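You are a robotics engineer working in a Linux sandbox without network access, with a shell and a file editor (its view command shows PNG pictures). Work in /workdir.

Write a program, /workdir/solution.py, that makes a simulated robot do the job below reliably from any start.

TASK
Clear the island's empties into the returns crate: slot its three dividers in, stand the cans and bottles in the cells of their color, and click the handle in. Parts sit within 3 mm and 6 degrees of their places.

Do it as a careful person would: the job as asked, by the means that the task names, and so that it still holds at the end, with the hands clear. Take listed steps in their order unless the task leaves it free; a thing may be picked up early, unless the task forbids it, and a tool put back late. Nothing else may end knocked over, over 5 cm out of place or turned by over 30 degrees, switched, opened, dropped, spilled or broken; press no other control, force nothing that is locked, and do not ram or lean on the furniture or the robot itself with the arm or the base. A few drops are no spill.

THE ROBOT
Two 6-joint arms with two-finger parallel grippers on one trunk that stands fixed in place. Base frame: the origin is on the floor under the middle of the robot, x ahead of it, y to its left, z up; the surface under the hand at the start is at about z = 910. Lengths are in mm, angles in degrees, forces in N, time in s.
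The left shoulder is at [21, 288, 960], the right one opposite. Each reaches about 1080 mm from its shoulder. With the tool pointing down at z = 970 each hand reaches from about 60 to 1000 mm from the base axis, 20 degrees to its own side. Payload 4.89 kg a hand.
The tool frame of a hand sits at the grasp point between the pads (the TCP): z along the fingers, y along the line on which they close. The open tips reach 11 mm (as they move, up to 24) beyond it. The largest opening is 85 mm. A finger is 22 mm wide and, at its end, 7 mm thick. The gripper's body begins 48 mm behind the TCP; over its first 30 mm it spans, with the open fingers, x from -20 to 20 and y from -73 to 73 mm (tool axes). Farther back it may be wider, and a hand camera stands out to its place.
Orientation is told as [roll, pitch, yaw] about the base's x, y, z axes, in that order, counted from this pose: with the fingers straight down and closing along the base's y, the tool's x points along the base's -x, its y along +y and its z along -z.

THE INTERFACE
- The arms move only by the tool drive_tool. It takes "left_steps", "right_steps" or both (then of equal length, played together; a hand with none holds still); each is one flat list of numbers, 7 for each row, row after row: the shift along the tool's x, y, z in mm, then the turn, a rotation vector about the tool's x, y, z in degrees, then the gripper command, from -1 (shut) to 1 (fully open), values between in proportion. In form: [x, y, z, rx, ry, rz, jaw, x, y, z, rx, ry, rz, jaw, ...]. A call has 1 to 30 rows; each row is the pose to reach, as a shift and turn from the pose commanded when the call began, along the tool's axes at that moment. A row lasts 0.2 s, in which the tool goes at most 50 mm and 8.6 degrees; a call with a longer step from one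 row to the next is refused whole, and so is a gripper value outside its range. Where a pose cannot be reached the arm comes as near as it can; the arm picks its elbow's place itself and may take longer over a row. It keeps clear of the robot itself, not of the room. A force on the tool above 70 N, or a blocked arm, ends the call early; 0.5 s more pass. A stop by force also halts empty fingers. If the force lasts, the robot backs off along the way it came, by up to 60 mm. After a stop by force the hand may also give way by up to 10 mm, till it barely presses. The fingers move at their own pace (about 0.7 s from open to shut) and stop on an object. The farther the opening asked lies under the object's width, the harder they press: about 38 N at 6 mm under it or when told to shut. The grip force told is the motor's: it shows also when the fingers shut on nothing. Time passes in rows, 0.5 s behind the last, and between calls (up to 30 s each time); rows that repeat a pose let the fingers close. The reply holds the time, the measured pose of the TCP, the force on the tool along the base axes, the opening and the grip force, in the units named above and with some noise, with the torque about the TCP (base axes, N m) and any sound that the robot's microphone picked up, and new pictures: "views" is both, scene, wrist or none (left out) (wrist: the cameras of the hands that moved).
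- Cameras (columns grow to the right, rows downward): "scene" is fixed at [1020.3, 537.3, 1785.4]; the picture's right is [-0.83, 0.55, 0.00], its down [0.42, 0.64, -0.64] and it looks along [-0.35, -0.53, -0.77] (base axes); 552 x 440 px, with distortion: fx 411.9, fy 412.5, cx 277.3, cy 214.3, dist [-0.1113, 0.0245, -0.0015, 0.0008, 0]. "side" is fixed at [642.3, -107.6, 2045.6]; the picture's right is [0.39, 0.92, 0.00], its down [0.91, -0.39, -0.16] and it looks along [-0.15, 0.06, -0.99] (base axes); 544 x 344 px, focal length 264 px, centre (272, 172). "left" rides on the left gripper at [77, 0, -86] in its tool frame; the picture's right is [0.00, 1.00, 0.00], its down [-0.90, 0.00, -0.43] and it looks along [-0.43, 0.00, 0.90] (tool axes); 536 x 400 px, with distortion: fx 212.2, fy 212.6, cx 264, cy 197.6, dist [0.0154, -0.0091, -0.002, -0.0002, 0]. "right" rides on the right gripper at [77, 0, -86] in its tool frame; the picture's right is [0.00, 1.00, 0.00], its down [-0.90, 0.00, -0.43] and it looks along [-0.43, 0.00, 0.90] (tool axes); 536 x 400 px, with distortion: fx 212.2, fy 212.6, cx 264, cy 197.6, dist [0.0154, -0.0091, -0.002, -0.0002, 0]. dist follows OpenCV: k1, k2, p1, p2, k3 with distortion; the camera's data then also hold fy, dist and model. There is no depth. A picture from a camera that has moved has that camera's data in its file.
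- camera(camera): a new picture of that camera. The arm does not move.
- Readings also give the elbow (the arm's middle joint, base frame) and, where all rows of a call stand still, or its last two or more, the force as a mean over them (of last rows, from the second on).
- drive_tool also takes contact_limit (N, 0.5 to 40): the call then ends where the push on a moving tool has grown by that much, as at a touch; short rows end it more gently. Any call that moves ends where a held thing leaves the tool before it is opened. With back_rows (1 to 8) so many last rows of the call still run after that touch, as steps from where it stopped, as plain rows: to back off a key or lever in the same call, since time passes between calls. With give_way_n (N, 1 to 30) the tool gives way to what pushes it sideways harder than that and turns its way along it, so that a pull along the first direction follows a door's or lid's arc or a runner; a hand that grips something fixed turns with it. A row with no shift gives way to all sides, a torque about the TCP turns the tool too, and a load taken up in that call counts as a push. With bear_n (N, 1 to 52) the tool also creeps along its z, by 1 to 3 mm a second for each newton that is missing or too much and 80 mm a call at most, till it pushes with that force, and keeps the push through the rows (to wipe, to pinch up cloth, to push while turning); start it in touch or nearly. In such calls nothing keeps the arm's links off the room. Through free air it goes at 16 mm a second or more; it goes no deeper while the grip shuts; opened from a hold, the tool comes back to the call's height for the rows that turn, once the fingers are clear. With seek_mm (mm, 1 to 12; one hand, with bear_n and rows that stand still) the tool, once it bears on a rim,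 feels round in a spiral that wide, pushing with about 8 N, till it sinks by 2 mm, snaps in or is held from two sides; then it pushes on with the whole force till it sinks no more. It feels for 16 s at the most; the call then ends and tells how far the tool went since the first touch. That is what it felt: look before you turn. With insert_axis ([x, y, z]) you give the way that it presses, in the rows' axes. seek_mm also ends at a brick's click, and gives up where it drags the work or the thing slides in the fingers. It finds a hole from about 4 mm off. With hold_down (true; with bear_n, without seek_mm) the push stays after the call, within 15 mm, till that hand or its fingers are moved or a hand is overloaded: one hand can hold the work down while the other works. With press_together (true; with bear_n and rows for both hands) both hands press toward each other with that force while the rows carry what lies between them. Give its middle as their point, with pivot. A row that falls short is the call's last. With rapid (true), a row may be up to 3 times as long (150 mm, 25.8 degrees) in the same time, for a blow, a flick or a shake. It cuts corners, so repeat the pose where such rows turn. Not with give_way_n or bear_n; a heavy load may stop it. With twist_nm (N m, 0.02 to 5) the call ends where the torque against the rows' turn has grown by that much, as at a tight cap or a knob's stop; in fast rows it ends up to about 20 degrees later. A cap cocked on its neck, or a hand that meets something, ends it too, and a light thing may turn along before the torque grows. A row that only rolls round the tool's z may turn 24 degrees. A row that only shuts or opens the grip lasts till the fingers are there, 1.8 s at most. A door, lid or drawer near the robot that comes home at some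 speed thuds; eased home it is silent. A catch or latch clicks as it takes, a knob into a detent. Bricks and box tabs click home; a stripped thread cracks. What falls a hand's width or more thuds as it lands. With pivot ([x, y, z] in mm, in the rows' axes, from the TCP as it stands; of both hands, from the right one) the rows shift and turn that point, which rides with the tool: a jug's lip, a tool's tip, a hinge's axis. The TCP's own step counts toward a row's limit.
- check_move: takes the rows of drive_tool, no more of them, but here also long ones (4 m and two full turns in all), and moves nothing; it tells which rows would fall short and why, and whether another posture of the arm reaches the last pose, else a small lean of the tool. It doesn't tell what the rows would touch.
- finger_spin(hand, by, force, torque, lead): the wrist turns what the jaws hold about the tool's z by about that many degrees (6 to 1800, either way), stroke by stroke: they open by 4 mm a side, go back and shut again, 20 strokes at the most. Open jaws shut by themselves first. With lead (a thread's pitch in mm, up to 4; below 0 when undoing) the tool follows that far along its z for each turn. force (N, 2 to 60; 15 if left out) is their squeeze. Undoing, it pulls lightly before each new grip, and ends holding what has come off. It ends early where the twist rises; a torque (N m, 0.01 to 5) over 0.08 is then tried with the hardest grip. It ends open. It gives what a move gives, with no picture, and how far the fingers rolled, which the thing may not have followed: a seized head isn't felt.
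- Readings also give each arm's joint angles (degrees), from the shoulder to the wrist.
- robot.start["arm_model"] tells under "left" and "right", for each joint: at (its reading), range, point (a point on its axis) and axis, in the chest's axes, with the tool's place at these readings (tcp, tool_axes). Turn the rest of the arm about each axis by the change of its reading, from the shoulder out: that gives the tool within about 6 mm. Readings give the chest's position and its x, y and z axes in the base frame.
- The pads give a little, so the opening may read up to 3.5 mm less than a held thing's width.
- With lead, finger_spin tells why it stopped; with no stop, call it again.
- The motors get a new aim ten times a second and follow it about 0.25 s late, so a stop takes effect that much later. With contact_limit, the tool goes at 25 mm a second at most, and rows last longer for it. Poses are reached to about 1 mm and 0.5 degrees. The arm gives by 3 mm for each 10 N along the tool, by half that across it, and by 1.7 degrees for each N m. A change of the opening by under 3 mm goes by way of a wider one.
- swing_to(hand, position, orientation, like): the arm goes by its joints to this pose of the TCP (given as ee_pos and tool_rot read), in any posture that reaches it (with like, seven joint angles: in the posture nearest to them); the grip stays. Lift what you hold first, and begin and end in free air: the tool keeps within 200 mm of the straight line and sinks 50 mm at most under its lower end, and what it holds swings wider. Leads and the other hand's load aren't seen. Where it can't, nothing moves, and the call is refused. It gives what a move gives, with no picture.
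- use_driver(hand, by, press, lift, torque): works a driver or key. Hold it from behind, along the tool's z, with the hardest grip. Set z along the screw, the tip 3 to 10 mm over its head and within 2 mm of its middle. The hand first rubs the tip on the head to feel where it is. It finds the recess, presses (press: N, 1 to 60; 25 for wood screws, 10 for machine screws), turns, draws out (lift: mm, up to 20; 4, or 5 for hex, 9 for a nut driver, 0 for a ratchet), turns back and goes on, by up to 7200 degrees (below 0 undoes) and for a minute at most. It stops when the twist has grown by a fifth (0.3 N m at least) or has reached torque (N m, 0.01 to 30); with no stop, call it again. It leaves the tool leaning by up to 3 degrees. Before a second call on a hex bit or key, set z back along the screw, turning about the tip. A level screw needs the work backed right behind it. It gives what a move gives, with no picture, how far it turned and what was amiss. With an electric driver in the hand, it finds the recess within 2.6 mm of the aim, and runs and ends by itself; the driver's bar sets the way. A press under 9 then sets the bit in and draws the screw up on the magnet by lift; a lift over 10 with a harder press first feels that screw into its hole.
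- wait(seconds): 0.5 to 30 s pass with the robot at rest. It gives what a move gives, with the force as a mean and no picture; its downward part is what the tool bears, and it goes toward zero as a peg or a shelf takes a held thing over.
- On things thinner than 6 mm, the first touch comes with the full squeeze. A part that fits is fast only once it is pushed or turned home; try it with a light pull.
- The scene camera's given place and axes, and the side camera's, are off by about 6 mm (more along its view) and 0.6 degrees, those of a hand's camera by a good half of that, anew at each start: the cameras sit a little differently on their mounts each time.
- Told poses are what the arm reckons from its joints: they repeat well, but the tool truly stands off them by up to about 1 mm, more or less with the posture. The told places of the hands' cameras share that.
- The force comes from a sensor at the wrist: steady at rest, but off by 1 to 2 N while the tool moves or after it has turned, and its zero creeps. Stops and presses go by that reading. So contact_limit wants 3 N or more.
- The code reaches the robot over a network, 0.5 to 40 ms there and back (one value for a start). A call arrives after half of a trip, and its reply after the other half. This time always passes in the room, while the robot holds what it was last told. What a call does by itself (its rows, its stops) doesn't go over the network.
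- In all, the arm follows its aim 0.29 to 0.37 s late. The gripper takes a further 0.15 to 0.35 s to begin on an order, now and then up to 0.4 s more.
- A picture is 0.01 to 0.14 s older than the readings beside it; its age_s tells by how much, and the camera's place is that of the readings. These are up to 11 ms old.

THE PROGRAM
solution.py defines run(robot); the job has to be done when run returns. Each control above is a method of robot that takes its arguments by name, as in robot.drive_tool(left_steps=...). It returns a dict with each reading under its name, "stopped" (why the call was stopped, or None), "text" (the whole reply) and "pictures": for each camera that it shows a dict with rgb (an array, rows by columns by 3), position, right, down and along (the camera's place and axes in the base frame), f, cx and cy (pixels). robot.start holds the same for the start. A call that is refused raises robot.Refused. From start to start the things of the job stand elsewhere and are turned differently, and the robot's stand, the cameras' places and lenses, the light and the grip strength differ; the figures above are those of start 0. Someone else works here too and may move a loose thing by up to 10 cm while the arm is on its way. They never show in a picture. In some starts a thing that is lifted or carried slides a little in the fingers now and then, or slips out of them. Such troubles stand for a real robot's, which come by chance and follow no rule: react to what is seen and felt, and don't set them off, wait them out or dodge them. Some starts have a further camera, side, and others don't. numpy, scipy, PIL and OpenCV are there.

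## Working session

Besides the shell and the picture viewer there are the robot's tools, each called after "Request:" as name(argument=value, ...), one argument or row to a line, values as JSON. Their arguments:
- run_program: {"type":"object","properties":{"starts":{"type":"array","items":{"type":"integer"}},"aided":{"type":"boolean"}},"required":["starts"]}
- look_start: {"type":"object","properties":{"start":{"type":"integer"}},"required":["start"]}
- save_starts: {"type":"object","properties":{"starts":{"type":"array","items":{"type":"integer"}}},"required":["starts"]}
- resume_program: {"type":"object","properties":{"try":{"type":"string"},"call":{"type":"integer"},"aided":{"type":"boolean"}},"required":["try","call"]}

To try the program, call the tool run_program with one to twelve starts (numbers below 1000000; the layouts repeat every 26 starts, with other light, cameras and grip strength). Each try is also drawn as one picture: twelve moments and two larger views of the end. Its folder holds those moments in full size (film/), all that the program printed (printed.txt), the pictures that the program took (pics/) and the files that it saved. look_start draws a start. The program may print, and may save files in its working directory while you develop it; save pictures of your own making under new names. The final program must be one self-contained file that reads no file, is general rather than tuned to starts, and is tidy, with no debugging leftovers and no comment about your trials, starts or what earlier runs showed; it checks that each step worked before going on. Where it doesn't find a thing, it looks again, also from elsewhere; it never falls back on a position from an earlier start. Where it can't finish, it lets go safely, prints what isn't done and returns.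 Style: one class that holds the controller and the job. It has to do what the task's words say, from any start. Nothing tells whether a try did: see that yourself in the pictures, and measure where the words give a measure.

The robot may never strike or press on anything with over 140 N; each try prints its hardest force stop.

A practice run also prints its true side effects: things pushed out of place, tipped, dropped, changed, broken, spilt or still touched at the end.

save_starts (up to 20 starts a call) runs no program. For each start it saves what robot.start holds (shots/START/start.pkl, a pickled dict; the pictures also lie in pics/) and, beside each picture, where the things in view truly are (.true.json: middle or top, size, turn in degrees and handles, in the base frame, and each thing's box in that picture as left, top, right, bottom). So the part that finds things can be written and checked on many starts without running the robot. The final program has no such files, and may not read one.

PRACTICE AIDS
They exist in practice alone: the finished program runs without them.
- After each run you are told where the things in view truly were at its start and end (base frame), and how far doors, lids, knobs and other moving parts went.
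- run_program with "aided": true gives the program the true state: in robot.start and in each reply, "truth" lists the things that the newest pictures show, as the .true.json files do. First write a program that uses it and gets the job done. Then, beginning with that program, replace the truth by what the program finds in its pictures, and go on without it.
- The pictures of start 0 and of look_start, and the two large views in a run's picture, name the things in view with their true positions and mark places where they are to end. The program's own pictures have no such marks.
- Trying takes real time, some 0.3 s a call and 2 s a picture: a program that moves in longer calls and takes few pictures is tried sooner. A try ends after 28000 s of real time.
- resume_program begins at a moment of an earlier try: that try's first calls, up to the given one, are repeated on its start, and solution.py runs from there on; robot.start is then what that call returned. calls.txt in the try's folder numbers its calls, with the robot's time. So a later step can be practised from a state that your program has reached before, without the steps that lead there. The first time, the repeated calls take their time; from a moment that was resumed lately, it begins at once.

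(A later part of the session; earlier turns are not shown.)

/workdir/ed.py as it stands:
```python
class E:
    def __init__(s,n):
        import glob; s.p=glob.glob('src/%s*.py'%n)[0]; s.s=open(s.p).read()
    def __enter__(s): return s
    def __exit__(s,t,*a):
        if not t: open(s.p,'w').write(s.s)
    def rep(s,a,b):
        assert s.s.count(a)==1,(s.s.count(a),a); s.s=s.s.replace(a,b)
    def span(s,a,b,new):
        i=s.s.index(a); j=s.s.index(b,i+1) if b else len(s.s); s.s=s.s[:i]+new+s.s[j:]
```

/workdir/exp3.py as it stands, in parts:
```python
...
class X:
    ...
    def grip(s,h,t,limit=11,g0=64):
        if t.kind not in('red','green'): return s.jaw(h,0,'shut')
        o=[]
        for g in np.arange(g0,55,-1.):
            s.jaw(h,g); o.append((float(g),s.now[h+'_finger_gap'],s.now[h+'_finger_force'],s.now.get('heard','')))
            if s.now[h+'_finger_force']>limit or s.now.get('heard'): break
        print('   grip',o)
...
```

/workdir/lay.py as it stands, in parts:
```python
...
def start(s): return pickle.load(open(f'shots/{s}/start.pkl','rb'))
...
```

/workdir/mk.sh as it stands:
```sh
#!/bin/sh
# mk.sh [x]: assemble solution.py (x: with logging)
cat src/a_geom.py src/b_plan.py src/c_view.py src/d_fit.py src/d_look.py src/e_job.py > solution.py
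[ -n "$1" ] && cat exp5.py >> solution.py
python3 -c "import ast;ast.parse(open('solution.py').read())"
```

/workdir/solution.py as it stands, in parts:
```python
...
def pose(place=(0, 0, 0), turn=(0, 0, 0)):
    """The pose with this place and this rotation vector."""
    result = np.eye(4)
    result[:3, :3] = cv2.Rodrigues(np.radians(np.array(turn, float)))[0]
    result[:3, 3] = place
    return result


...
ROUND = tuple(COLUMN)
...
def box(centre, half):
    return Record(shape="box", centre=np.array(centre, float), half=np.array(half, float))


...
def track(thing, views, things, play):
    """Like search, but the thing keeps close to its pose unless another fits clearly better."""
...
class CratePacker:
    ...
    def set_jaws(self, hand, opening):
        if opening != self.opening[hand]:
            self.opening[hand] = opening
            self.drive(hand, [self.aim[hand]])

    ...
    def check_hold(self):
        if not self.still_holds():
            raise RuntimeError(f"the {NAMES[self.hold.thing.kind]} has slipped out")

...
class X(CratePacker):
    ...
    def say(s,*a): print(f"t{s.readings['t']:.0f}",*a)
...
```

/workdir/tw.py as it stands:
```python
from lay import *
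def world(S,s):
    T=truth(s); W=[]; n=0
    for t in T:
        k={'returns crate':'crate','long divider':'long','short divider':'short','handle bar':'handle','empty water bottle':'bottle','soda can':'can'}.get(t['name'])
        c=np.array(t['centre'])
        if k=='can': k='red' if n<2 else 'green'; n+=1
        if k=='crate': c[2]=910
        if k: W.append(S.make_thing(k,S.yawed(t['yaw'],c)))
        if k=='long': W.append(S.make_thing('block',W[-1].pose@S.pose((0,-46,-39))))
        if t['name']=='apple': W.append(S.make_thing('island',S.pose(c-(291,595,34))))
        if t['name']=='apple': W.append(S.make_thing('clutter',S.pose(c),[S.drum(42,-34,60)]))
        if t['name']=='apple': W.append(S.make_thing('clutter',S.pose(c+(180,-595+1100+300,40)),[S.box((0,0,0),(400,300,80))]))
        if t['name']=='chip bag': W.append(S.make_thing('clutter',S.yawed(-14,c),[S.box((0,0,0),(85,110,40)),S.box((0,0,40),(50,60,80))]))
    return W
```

```bash
cd /workdir && cat > /tmp/e2.py <<'EOF'
import sys; sys.path.insert(0,'.')
from ed import E
with E('a') as e:
    e.rep('[box((0, 0, 0), (126, 6, 6))] + [box((s * 129, 0, 0), (3, 11, 9)) for s in (-1, 1)]','[box((0, 0, 0), (125, 6, 7.5))] + [box((s * 128.5, 0, 0), (3.5, 11, 9)) for s in (-1, 1)]')
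with E('b') as e:
    e.rep('(12, 17.5) if kind','(15, 17.5) if kind')
with E('d_f') as e:
    e.rep('def track(thing, views, things, play):','def track(thing, views, things, play, creep=(2, 2, 0, 0, 0, 1)):')
    e.rep('np.minimum(play, (2, 2, 0, 0, 0, 1))','np.minimum(play, creep)')
with E('e') as e:
    e.rep('- width) < 2.5','- width) < 1.2 + width / 25')
    e.rep('''        play = (8, 8, 0, 0, 0, 0) if thing.kind in ROUND else (0, 14, 16, 0, 6, 6)
''','''        play, creep = ((8, 8, 0, 0, 0, 0), 2) if thing.kind in ROUND else ((0, 14, 16, 0, 6, 6), 0)
''')
    e.rep('track(thing, views, self.things, play) > 0.75','track(thing, views, self.things, play, creep) > 0.75')
EOF
python3 /tmp/e2.py; cat > exp6.py <<'EOF'
# practice only: lets things fall on purpose, to test the recovery
class Y(X):
    def __init__(s,r):
        super().__init__(r); s.rng=np.random.default_rng(int(r.start['pictures']['left']['rgb'].sum())); s.todo=list(DROPS(s.rng)); s.left=None
    def take(s,p):
        super().take(p); s.left=None
        if p.thing.kind in s.todo: s.todo.remove(p.thing.kind); s.left=int(s.rng.integers(4,22))
    def line_up(s,g):
        r=super().line_up(g)
        if s.left is not None: s.drop(s.hold.hand); s.check_hold()
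        return r
    def drop(s,h):
        s.left=None; o=s.opening[h]; s.say('DROP',s.hold.thing.kind,s.hold.thing.pose[:3,3]); s.set_jaws(h,min(85,s.hold.grip.width+8)); s.set_jaws(h,o)
    def drive(s,h,P,**k):
        if s.left is not None and s.hold:
            if len(P)>=s.left:
                super().drive(h,P[:s.left],**k); s.drop(h); return 'dropped'
            s.left-=len(P)
        return super().drive(h,P,**k)
X=Y
EOF
./mk.sh x; cat exp6.py >> solution.py; cat >> solution.py <<'EOF'
STAGES=(('long',),('short',),('handle',))
def DROPS(r): return ['short','handle']+['long']*int(r.random()<.4)
EOF
export OMP_NUM_THREADS=1 OPENBLAS_NUM_THREADS=1; (python3 fake.py "range(0,26,2)" > o0.txt 2>&1 &) ; (python3 fake.py "range(1,26,2)" > o1.txt 2>&1 &) ; sleep 150; cat o0.txt o1.txt
```

```text
The crate is packed.
0 views4,4 lon:r-10(14) sho:r+0(16) sho:r+0(13) gre:l+0(2) gre:l+0(3) red:l+30(15) red:r-60(39)->[510. -90.] red:l+30(29) bot:l-15(2) bot:l-15(2) han:r-30(14) sim 436s cpu 90s
The crate is packed.
2 views4,4 lon:l+0(13) sho:l+0(17) sho:r-10(13) gre:l+0(2) gre:l-30(12) red:l+15(17) red:l+30(30) bot:l+0(1) bot:l+0(1) han:r-30(13) sim 385s cpu 54s
The crate is packed.
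1 views4,4 lon:r-10(12) sho:l+0(18) sho:r+0(13) gre:l+0(4) gre:l-15(8) red:l+30(15) red:r+30(29) bot:l+0(1) bot:l+0(1) han:r-30(13) sim 420s cpu 67s
```

Request:
run_program(
  starts=[0,1,2,3,4,5,7,9,11,12],
  aided=true,
)

```text
start 0: the program ran to its end; ended at 921 s after 264 calls; force stops 0; side effects: none; picture: runs/013_start0/film.png
truly, at the start (base frame, mm): returns crate middle [690.0, 106.0, 1018.0], turned 102.0 degrees; long divider middle [653.0, -218.0, 949.0], turned 90.0 degrees; short divider middle [723.0, -218.0, 949.0], turned 90.0 degrees; short divider middle [688.0, -218.0, 949.0], turned 90.0 degrees; soda can middle [980.0, -23.0, 971.0], turned 147.0 degrees; soda can middle [795.0, 376.0, 971.0], turned -28.0 degrees; soda can middle [541.0, -110.0, 971.0], turned -143.0 degrees; soda can middle [663.0, 414.0, 971.0], turned 107.0 degrees; empty water bottle middle [332.0, -117.0, 1010.0], turned -22.0 degrees; empty water bottle middle [553.0, -232.0, 1010.0], turned -110.0 degrees; handle bar middle [755.0, -219.0, 927.0], turned 90.0 degrees; bottle cap middle [553.0, -232.0, 1108.0], turned -110.0 degrees; bottle cap middle [332.0, -117.0, 1108.0], turned -22.0 degrees; apple middle [511.0, 91.0, 944.0], turned 120.0 degrees; chip bag middle [505.0, 275.0, 945.0]; slotted block middle [699.0, -218.0, 922.0], turned 90.0 degrees
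truly, at the end (base frame, mm): returns crate middle [688.0, 108.0, 1018.0], turned 101.0 degrees; long divider middle [687.0, 108.0, 950.0], turned -79.0 degrees; short divider middle [696.0, 69.0, 950.0], turned 12.0 degrees; short divider middle [586.0, 10.0, 912.0], turned 101.0 degrees; soda can middle [980.0, -23.0, 971.0], turned 147.0 degrees; soda can middle [795.0, 376.0, 971.0], turned -28.0 degrees; soda can middle [541.0, -110.0, 971.0], turned -143.0 degrees; soda can middle [663.0, 414.0, 971.0], turned 107.0 degrees; empty water bottle middle [332.0, -117.0, 1010.0], turned -22.0 degrees; empty water bottle middle [553.0, -232.0, 1010.0], turned -110.0 degrees; handle bar middle [755.0, -219.0, 927.0], turned 90.0 degrees; bottle cap middle [332.0, -117.0, 1108.0], turned -22.0 degrees; bottle cap middle [553.0, -232.0, 1108.0], turned -110.0 degrees

start 1: the program ran to its end; ended at 1185 s after 354 calls; force stops 0; side effects: none; picture: runs/013_start1/film.png
truly, at the start (base frame, mm): returns crate middle [625.0, 184.0, 1018.0], turned 93.0 degrees; long divider middle [629.0, -133.0, 949.0], turned 79.0 degrees; short divider middle [697.0, -146.0, 949.0], turned 79.0 degrees; short divider middle [663.0, -139.0, 949.0], turned 79.0 degrees; soda can middle [832.0, -135.0, 971.0], turned -70.0 degrees; soda can middle [827.0, 311.0, 971.0], turned -96.0 degrees; soda can middle [402.0, -5.0, 971.0], turned 123.0 degrees; soda can middle [619.0, 408.0, 971.0], turned -122.0 degrees; empty water bottle middle [290.0, 27.0, 1010.0], turned -97.0 degrees; empty water bottle middle [511.0, -49.0, 1010.0], turned -2.0 degrees; handle bar middle [781.0, 110.0, 919.0], turned 99.0 degrees; bottle cap middle [511.0, -49.0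, 1108.0], turned -2.0 degrees; bottle cap middle [290.0, 27.0, 1108.0], turned -97.0 degrees; apple middle [461.0, 191.0, 944.0], turned 120.0 degrees; chip bag middle [455.0, 375.0, 945.0]; slotted block middle [674.0, -142.0, 922.0], turned 79.0 degrees
truly, at the end (base frame, mm): returns crate middle [624.0, 186.0, 1018.0], turned 92.0 degrees; long divider middle [624.0, 187.0, 950.0], turned 91.0 degrees; short divider middle [623.0, 226.0, 950.0], turned 2.0 degrees; short divider middle [625.0, 147.0, 950.0], turned 2.0 degrees; soda can middle [832.0, -135.0, 971.0], turned -70.0 degrees; soda can middle [827.0, 311.0, 971.0], turned -96.0 degrees; soda can middle [402.0, -5.0, 971.0], turned 123.0 degrees; soda can middle [619.0, 408.0, 971.0], turned -122.0 degrees; empty water bottle middle [290.0, 27.0, 1010.0], turned -97.0 degrees; empty water bottle middle [501.0, -53.0, 1010.0], turned 5.0 degrees; handle bar middle [764.0, 136.0, 919.0], turned 93.0 degrees; bottle cap middle [290.0, 27.0, 1108.0], turned -97.0 degrees; bottle cap middle [501.0, -53.0, 1108.0], turned 5.0 degrees

start 2: the program ran to its end; ended at 4871 s after 1247 calls; force stops 0; side effects: none; picture: runs/013_start2/film.png
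truly, at the start (base frame, mm): returns crate middle [633.0, 205.0, 1018.0], turned 94.0 degrees; long divider middle [592.0, -175.0, 949.0], turned 102.0 degrees; short divider middle [660.0, -161.0, 949.0], turned 102.0 degrees; short divider middle [626.0, -168.0, 949.0], turned 102.0 degrees; soda can middle [813.0, 160.0, 971.0], turned -148.0 degrees; soda can middle [925.0, 192.0, 971.0], turned -90.0 degrees; soda can middle [550.0, 17.0, 971.0], turned -12.0 degrees; soda can middle [700.0, 545.0, 971.0], turned -53.0 degrees; empty water bottle middle [259.0, 132.0, 1010.0], turned 131.0 degrees; empty water bottle middle [386.0, -51.0, 1010.0], turned 121.0 degrees; handle bar middle [822.0, -69.0, 919.0], turned 57.0 degrees; bottle cap middle [386.0, -51.0, 1108.0], turned 121.0 degrees; bottle cap middle [259.0, 132.0, 1108.0], turned 131.0 degrees; apple middle [461.0, 191.0, 944.0], turned 120.0 degrees; chip bag middle [455.0, 375.0, 945.0]; slotted block middle [637.0, -166.0, 922.0], turned 102.0 degrees
truly, at the end (base frame, mm): returns crate middle [630.0, 209.0, 1018.0], turned 94.0 degrees; long divider middle [630.0, 209.0, 950.0], turned 94.0 degrees; short divider middle [627.0, 248.0, 950.0], turned 4.0 degrees; short divider middle [634.0, 170.0, 950.0], turned -176.0 degrees; soda can middle [829.0, 162.0, 971.0], turned -149.0 degrees; soda can middle [925.0, 192.0, 971.0], turned -90.0 degrees; soda can middle [470.0, -40.0, 942.0], turned -37.0 degrees; soda can middle [700.0, 545.0, 971.0], turned -53.0 degrees; empty water bottle middle [259.0, 132.0, 1010.0], turned 131.0 degrees; empty water bottle middle [386.0, -51.0, 1010.0], turned 121.0 degrees; handle bar middle [804.0, 27.0, 921.0], turned 101.0 degrees; bottle cap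 middle [259.0, 132.0, 1108.0], turned 131.0 degrees; bottle cap middle [386.0, -51.0, 1108.0], turned 121.0 degrees

start 3: the program ran to its end; ended at 1862 s after 484 calls; force stops 0; side effects: none; picture: runs/013_start3/film.png
truly, at the start (base frame, mm): returns crate middle [740.0, 170.0, 1018.0], turned 90.0 degrees; long divider middle [694.0, -140.0, 949.0], turned 69.0 degrees; short divider middle [759.0, -166.0, 949.0], turned 69.0 degrees; short divider middle [726.0, -153.0, 949.0], turned 69.0 degrees; soda can middle [819.0, 493.0, 971.0], turned 136.0 degrees; soda can middle [947.0, 100.0, 971.0], turned -166.0 degrees; soda can middle [406.0, 94.0, 971.0], turned 57.0 degrees; soda can middle [933.0, 254.0, 971.0], turned 16.0 degrees; empty water bottle middle [539.0, 40.0, 1010.0], turned 118.0 degrees; empty water bottle middle [522.0, -154.0, 1010.0], turned -37.0 degrees; handle bar middle [789.0, -177.0, 927.0], turned 69.0 degrees; bottle cap middle [522.0, -154.0, 1108.0], turned -37.0 degrees; bottle cap middle [539.0, 40.0, 1108.0], turned 118.0 degrees; chip bag middle [555.0, 375.0, 945.0]; apple middle [561.0, 191.0, 944.0], turned 120.0 degrees; slotted block middle [737.0, -157.0, 922.0], turned 69.0 degrees
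truly, at the end (base frame, mm): returns crate middle [737.0, 172.0, 1018.0], turned 89.0 degrees; long divider middle [737.0, 172.0, 950.0], turned -91.0 degrees; short divider middle [737.0, 132.0, 950.0], turned 180.0 degrees; short divider middle [738.0, 211.0, 950.0], turned -1.0 degrees; soda can middle [819.0, 493.0, 971.0], turned 136.0 degrees; soda can middle [947.0, 100.0, 971.0], turned -166.0 degrees; soda can middle [405.0, 95.0, 971.0], turned 57.0 degrees; soda can middle [933.0, 254.0, 971.0], turned 16.0 degrees; empty water bottle middle [499.0, -77.0, 941.0], turned -114.0 degrees; empty water bottle middle [413.0, -212.0, 941.0], turned -52.0 degrees; handle bar middle [833.0, -182.0, 919.0], turned -97.0 degrees; bottle cap middle [336.0, -272.0, 941.0], turned -52.0 degrees

start 4: the program ran to its end; ended at 1878 s after 546 calls; force stops 0; side effects: none; picture: runs/013_start4/film.png
truly, at the start (base frame, mm): returns crate middle [701.0, 149.0, 1018.0], turned 88.0 degrees; long divider middle [675.0, -162.0, 949.0], turned 79.0 degrees; short divider middle [744.0, -175.0, 949.0], turned 79.0 degrees; short divider middle [710.0, -168.0, 949.0], turned 79.0 degrees; soda can middle [855.0, 12.0, 971.0], turned -153.0 degrees; soda can middle [835.0, 394.0, 971.0], turned 89.0 degrees; soda can middle [565.0, -194.0, 971.0], turned -43.0 degrees; soda can middle [631.0, 344.0, 971.0], turned 109.0 degrees; empty water bottle middle [354.0, 39.0, 1010.0], turned -126.0 degrees; empty water bottle middle [590.0, -39.0, 1010.0], turned -92.0 degrees; handle bar middle [776.0, -181.0, 927.0], turned 79.0 degrees; bottle cap middle [590.0, -39.0, 1108.0], turned -92.0 degrees; chip bag middle [505.0, 325.0, 945.0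]; apple middle [511.0, 141.0, 944.0], turned 120.0 degrees; bottle cap middle [354.0, 39.0, 1108.0], turned -126.0 degrees; slotted block middle [721.0, -171.0, 922.0], turned 79.0 degrees
truly, at the end (base frame, mm): returns crate middle [699.0, 151.0, 1018.0], turned 88.0 degrees; long divider middle [699.0, 151.0, 950.0], turned -92.0 degrees; short divider middle [698.0, 112.0, 950.0], turned 178.0 degrees; short divider middle [701.0, 190.0, 950.0], turned -2.0 degrees; soda can middle [843.0, -77.0, 971.0], turned -152.0 degrees; soda can middle [835.0, 394.0, 971.0], turned 89.0 degrees; soda can middle [565.0, -194.0, 971.0], turned -43.0 degrees; soda can middle [631.0, 344.0, 971.0], turned 109.0 degrees; empty water bottle middle [354.0, 39.0, 1010.0], turned -126.0 degrees; empty water bottle middle [590.0, -39.0, 1010.0], turned -92.0 degrees; handle bar middle [749.0, -38.0, 962.0], turned 84.0 degrees; bottle cap middle [354.0, 39.0, 1108.0], turned -126.0 degrees
truly, parts that move: tongs arm turns from 0 (shut) to 8 (open) degrees: -0 at the start, -0 to -0 on the way, -0 at the end; tongs arm turns from 0 (shut) to 8 (open) degrees: -0 at the start, -0 to -0 on the way, -0 at the end; tongs arm turns from 0 (shut) to 8 (open) degrees: -0 at the start, -0 to -0 on the way, -0 at the end

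start 5: the program ran to its end; ended at 1055 s after 338 calls; force stops 0; side effects: none; picture: runs/013_start5/film.png
truly, at the start (base frame, mm): returns crate middle [680.0, 106.0, 1018.0], turned 96.0 degrees; long divider middle [672.0, -226.0, 949.0], turned 104.0 degrees; short divider middle [740.0, -210.0, 949.0], turned 104.0 degrees; short divider middle [706.0, -218.0, 949.0], turned 104.0 degrees; soda can middle [850.0, 200.0, 971.0], turned -99.0 degrees; soda can middle [747.0, 319.0, 971.0], turned -74.0 degrees; soda can middle [544.0, -137.0, 971.0], turned -34.0 degrees; soda can middle [635.0, 353.0, 971.0], turned 55.0 degrees; empty water bottle middle [434.0, -121.0, 1010.0], turned 68.0 degrees; empty water bottle middle [470.0, -2.0, 1010.0], turned -115.0 degrees; handle bar middle [897.0, -103.0, 919.0], turned -79.0 degrees; bottle cap middle [434.0, -121.0, 1108.0], turned 68.0 degrees; bottle cap middle [470.0, -2.0, 1108.0], turned -115.0 degrees; apple middle [511.0, 141.0, 944.0], turned 120.0 degrees; chip bag middle [505.0, 325.0, 945.0]; slotted block middle [718.0, -215.0, 922.0], turned 104.0 degrees
truly, at the end (base frame, mm): returns crate middle [677.0, 113.0, 1018.0], turned 97.0 degrees; long divider middle [677.0, 113.0, 950.0], turned 97.0 degrees; short divider middle [672.0, 152.0, 950.0], turned -173.0 degrees; short divider middle [682.0, 74.0, 950.0], turned -172.0 degrees; soda can middle [850.0, 200.0, 971.0], turned -99.0 degrees; soda can middle [747.0, 319.0, 971.0], turned -74.0 degrees; soda can middle [544.0, -137.0, 971.0], turned -34.0 degrees; soda can middle [635.0, 353.0, 971.0], turned 55.0 degrees; empty water bottle middle [434.0, -121.0, 1010.0], turned 68.0 degrees;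 empty water bottle middle [470.0, -2.0, 1010.0], turned -115.0 degrees; handle bar middle [677.0, 113.0, 1116.0], turned -83.0 degrees; bottle cap middle [434.0, -121.0, 1108.0], turned 68.0 degrees; bottle cap middle [470.0, -2.0, 1108.0], turned -115.0 degrees

start 7: the program ran to its end; ended at 687 s after 189 calls; force stops 0; side effects: none; picture: runs/013_start7/film.png
truly, at the start (base frame, mm): returns crate middle [699.0, 139.0, 1018.0], turned 73.0 degrees; long divider middle [664.0, -158.0, 949.0], turned 77.0 degrees; short divider middle [732.0, -174.0, 949.0], turned 77.0 degrees; short divider middle [698.0, -166.0, 949.0], turned 77.0 degrees; soda can middle [929.0, 17.0, 971.0], turned 88.0 degrees; soda can middle [730.0, 578.0, 971.0], turned -54.0 degrees; soda can middle [472.0, -1.0, 971.0], turned 91.0 degrees; soda can middle [786.0, 371.0, 971.0], turned 130.0 degrees; empty water bottle middle [374.0, 151.0, 1010.0], turned 99.0 degrees; empty water bottle middle [474.0, -106.0, 1010.0], turned -118.0 degrees; handle bar middle [763.0, -181.0, 927.0], turned 77.0 degrees; bottle cap middle [474.0, -106.0, 1108.0], turned -118.0 degrees; bottle cap middle [374.0, 151.0, 1108.0], turned 99.0 degrees; apple middle [511.0, 141.0, 944.0], turned 120.0 degrees; chip bag middle [505.0, 325.0, 945.0]; slotted block middle [709.0, -168.0, 922.0], turned 77.0 degrees
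truly, at the end (base frame, mm): returns crate middle [699.0, 139.0, 1018.0], turned 73.0 degrees; long divider middle [546.0, -9.0, 912.0], turned 85.0 degrees; short divider middle [732.0, -174.0, 949.0], turned 77.0 degrees; short divider middle [698.0, -166.0, 949.0], turned 77.0 degrees; soda can middle [929.0, 17.0, 971.0], turned 88.0 degrees; soda can middle [730.0, 578.0, 971.0], turned -54.0 degrees; soda can middle [472.0, -1.0, 971.0], turned 91.0 degrees; soda can middle [786.0, 371.0, 971.0], turned 130.0 degrees; empty water bottle middle [374.0, 151.0, 1010.0], turned 99.0 degrees; empty water bottle middle [457.0, -103.0, 1010.0], turned -124.0 degrees; handle bar middle [763.0, -181.0, 927.0], turned 77.0 degrees; bottle cap middle [374.0, 151.0, 1108.0], turned 99.0 degrees; bottle cap middle [457.0, -103.0, 1108.0], turned -124.0 degrees
truly, parts that move: cutlery drawer slides from 0 (shut) to 400 (open) mm: 0 at the start, 0 to 0 on the way, 0 at the end

start 9: the program ran to its end; ended at 605 s after 200 calls; force stops 0; side effects: none; picture: runs/013_start9/film.png
truly, at the start (base frame, mm): returns crate middle [797.0, 28.0, 1018.0], turned 69.0 degrees; long divider middle [645.0, -305.0, 949.0], turned 115.0 degrees; short divider middle [708.0, -276.0, 949.0], turned 115.0 degrees; short divider middle [676.0, -290.0, 949.0], turned 115.0 degrees; soda can middle [954.0, 233.0, 971.0], turned -16.0 degrees; soda can middle [846.0, 420.0, 971.0], turned 157.0 degrees; soda can middle [463.0, -158.0, 971.0], turned 79.0 degrees; soda can middle [675.0, 237.0, 971.0], turned -82.0 degrees; empty water bottle middle [427.0, 17.0, 1010.0], turned -25.0 degrees; empty water bottle middle [586.0, -75.0, 1010.0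], turned -131.0 degrees; handle bar middle [894.0, -345.0, 919.0], turned 112.0 degrees; bottle cap middle [427.0, 17.0, 1108.0], turned -25.0 degrees; bottle cap middle [586.0, -75.0, 1108.0], turned -131.0 degrees; chip bag middle [555.0, 225.0, 945.0]; apple middle [561.0, 41.0, 944.0], turned 120.0 degrees; slotted block middle [687.0, -286.0, 922.0], turned 115.0 degrees
truly, at the end (base frame, mm): returns crate middle [797.0, 39.0, 1018.0], turned 69.0 degrees; long divider middle [798.0, 40.0, 950.0], turned -111.0 degrees; short divider middle [812.0, 76.0, 950.0], turned 159.0 degrees; short divider middle [784.0, 3.0, 950.0], turned 159.0 degrees; soda can middle [954.0, 233.0, 971.0], turned -16.0 degrees; soda can middle [846.0, 420.0, 971.0], turned 157.0 degrees; soda can middle [463.0, -158.0, 971.0], turned 79.0 degrees; soda can middle [675.0, 237.0, 971.0], turned -82.0 degrees; empty water bottle middle [427.0, 17.0, 1010.0], turned -25.0 degrees; empty water bottle middle [586.0, -75.0, 1010.0], turned -131.0 degrees; handle bar middle [797.0, 39.0, 1116.0], turned -111.0 degrees; bottle cap middle [427.0, 17.0, 1108.0], turned -25.0 degrees; bottle cap middle [586.0, -75.0, 1108.0], turned -131.0 degrees

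start 11: the program ran to its end; ended at 2696 s after 813 calls; force stops 0; side effects: none; picture: runs/013_start11/film.png
truly, at the start (base frame, mm): returns crate middle [722.0, 22.0, 1018.0], turned 104.0 degrees; long divider middle [681.0, -317.0, 949.0], turned 115.0 degrees; short divider middle [745.0, -288.0, 949.0], turned 115.0 degrees; short divider middle [713.0, -303.0, 949.0], turned 115.0 degrees; soda can middle [921.0, -157.0, 971.0], turned -155.0 degrees; soda can middle [660.0, 443.0, 971.0], turned -130.0 degrees; soda can middle [480.0, -123.0, 971.0], turned 34.0 degrees; soda can middle [860.0, 229.0, 971.0], turned -25.0 degrees; empty water bottle middle [568.0, -335.0, 1010.0], turned 84.0 degrees; empty water bottle middle [537.0, -249.0, 1010.0], turned 91.0 degrees; handle bar middle [774.0, -275.0, 927.0], turned 115.0 degrees; bottle cap middle [568.0, -335.0, 1108.0], turned 84.0 degrees; bottle cap middle [537.0, -249.0, 1108.0], turned 91.0 degrees; apple middle [511.0, 41.0, 944.0], turned 120.0 degrees; chip bag middle [505.0, 225.0, 945.0]; slotted block middle [723.0, -298.0, 922.0], turned 115.0 degrees
truly, at the end (base frame, mm): returns crate middle [721.0, 28.0, 1018.0], turned 108.0 degrees; long divider middle [721.0, 28.0, 950.0], turned 108.0 degrees; short divider middle [709.0, 66.0, 950.0], turned -162.0 degrees; short divider middle [733.0, -9.0, 950.0], turned -162.0 degrees; soda can middle [921.0, -157.0, 971.0], turned -155.0 degrees; soda can middle [660.0, 443.0, 971.0], turned -130.0 degrees; soda can middle [480.0, -123.0, 971.0], turned 34.0 degrees; soda can middle [860.0, 229.0, 971.0], turned -25.0 degrees; empty water bottle middle [568.0, -335.0, 1010.0], turned 84.0 degrees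; empty water bottle middle [537.0, -249.0, 1010.0], turned 91.0 degrees; handle bar middle [892.0, -212.0, 921.0], turned 122.0 degrees; bottle cap middle [537.0, -249.0, 1108.0], turned 91.0 degrees; bottle cap middle [568.0, -335.0, 1108.0], turned 84.0 degrees

start 12: the program ran to its end; ended at 2001 s after 561 calls; force stops 0; side effects: none; picture: runs/013_start12/film.png
truly, at the start (base frame, mm): returns crate middle [676.0, 163.0, 1018.0], turned 87.0 degrees; long divider middle [740.0, -137.0, 949.0], turned 70.0 degrees; short divider middle [806.0, -160.0, 949.0], turned 70.0 degrees; short divider middle [773.0, -148.0, 949.0], turned 70.0 degrees; soda can middle [907.0, 217.0, 971.0], turned -23.0 degrees; soda can middle [901.0, 68.0, 971.0], turned -161.0 degrees; soda can middle [497.0, -14.0, 971.0], turned 0.0 degrees; soda can middle [784.0, 421.0, 971.0], turned 116.0 degrees; empty water bottle middle [405.0, 4.0, 1010.0], turned 170.0 degrees; empty water bottle middle [537.0, -129.0, 1010.0], turned -29.0 degrees; handle bar middle [836.0, -171.0, 927.0], turned 70.0 degrees; bottle cap middle [537.0, -129.0, 1108.0], turned -29.0 degrees; bottle cap middle [405.0, 4.0, 1108.0], turned 170.0 degrees; chip bag middle [505.0, 325.0, 945.0]; apple middle [511.0, 141.0, 944.0], turned 120.0 degrees; slotted block middle [784.0, -152.0, 922.0], turned 70.0 degrees
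truly, at the end (base frame, mm): returns crate middle [677.0, 167.0, 1018.0], turned 88.0 degrees; long divider middle [677.0, 167.0, 950.0], turned -93.0 degrees; short divider middle [806.0, -160.0, 949.0], turned 70.0 degrees; short divider middle [760.0, -151.0, 965.0], turned 97.0 degrees; soda can middle [907.0, 217.0, 971.0], turned -23.0 degrees; soda can middle [901.0, 68.0, 971.0], turned -161.0 degrees; soda can middle [497.0, -14.0, 971.0], turned 0.0 degrees; soda can middle [784.0, 421.0, 971.0], turned 116.0 degrees; empty water bottle middle [405.0, 4.0, 1010.0], turned 170.0 degrees; empty water bottle middle [537.0, -129.0, 1010.0], turned -29.0 degrees; handle bar middle [836.0, -171.0, 927.0], turned 70.0 degrees; bottle cap middle [537.0, -129.0, 1108.0], turned -29.0 degrees; bottle cap middle [405.0, 4.0, 1108.0], turned 170.0 degrees
```

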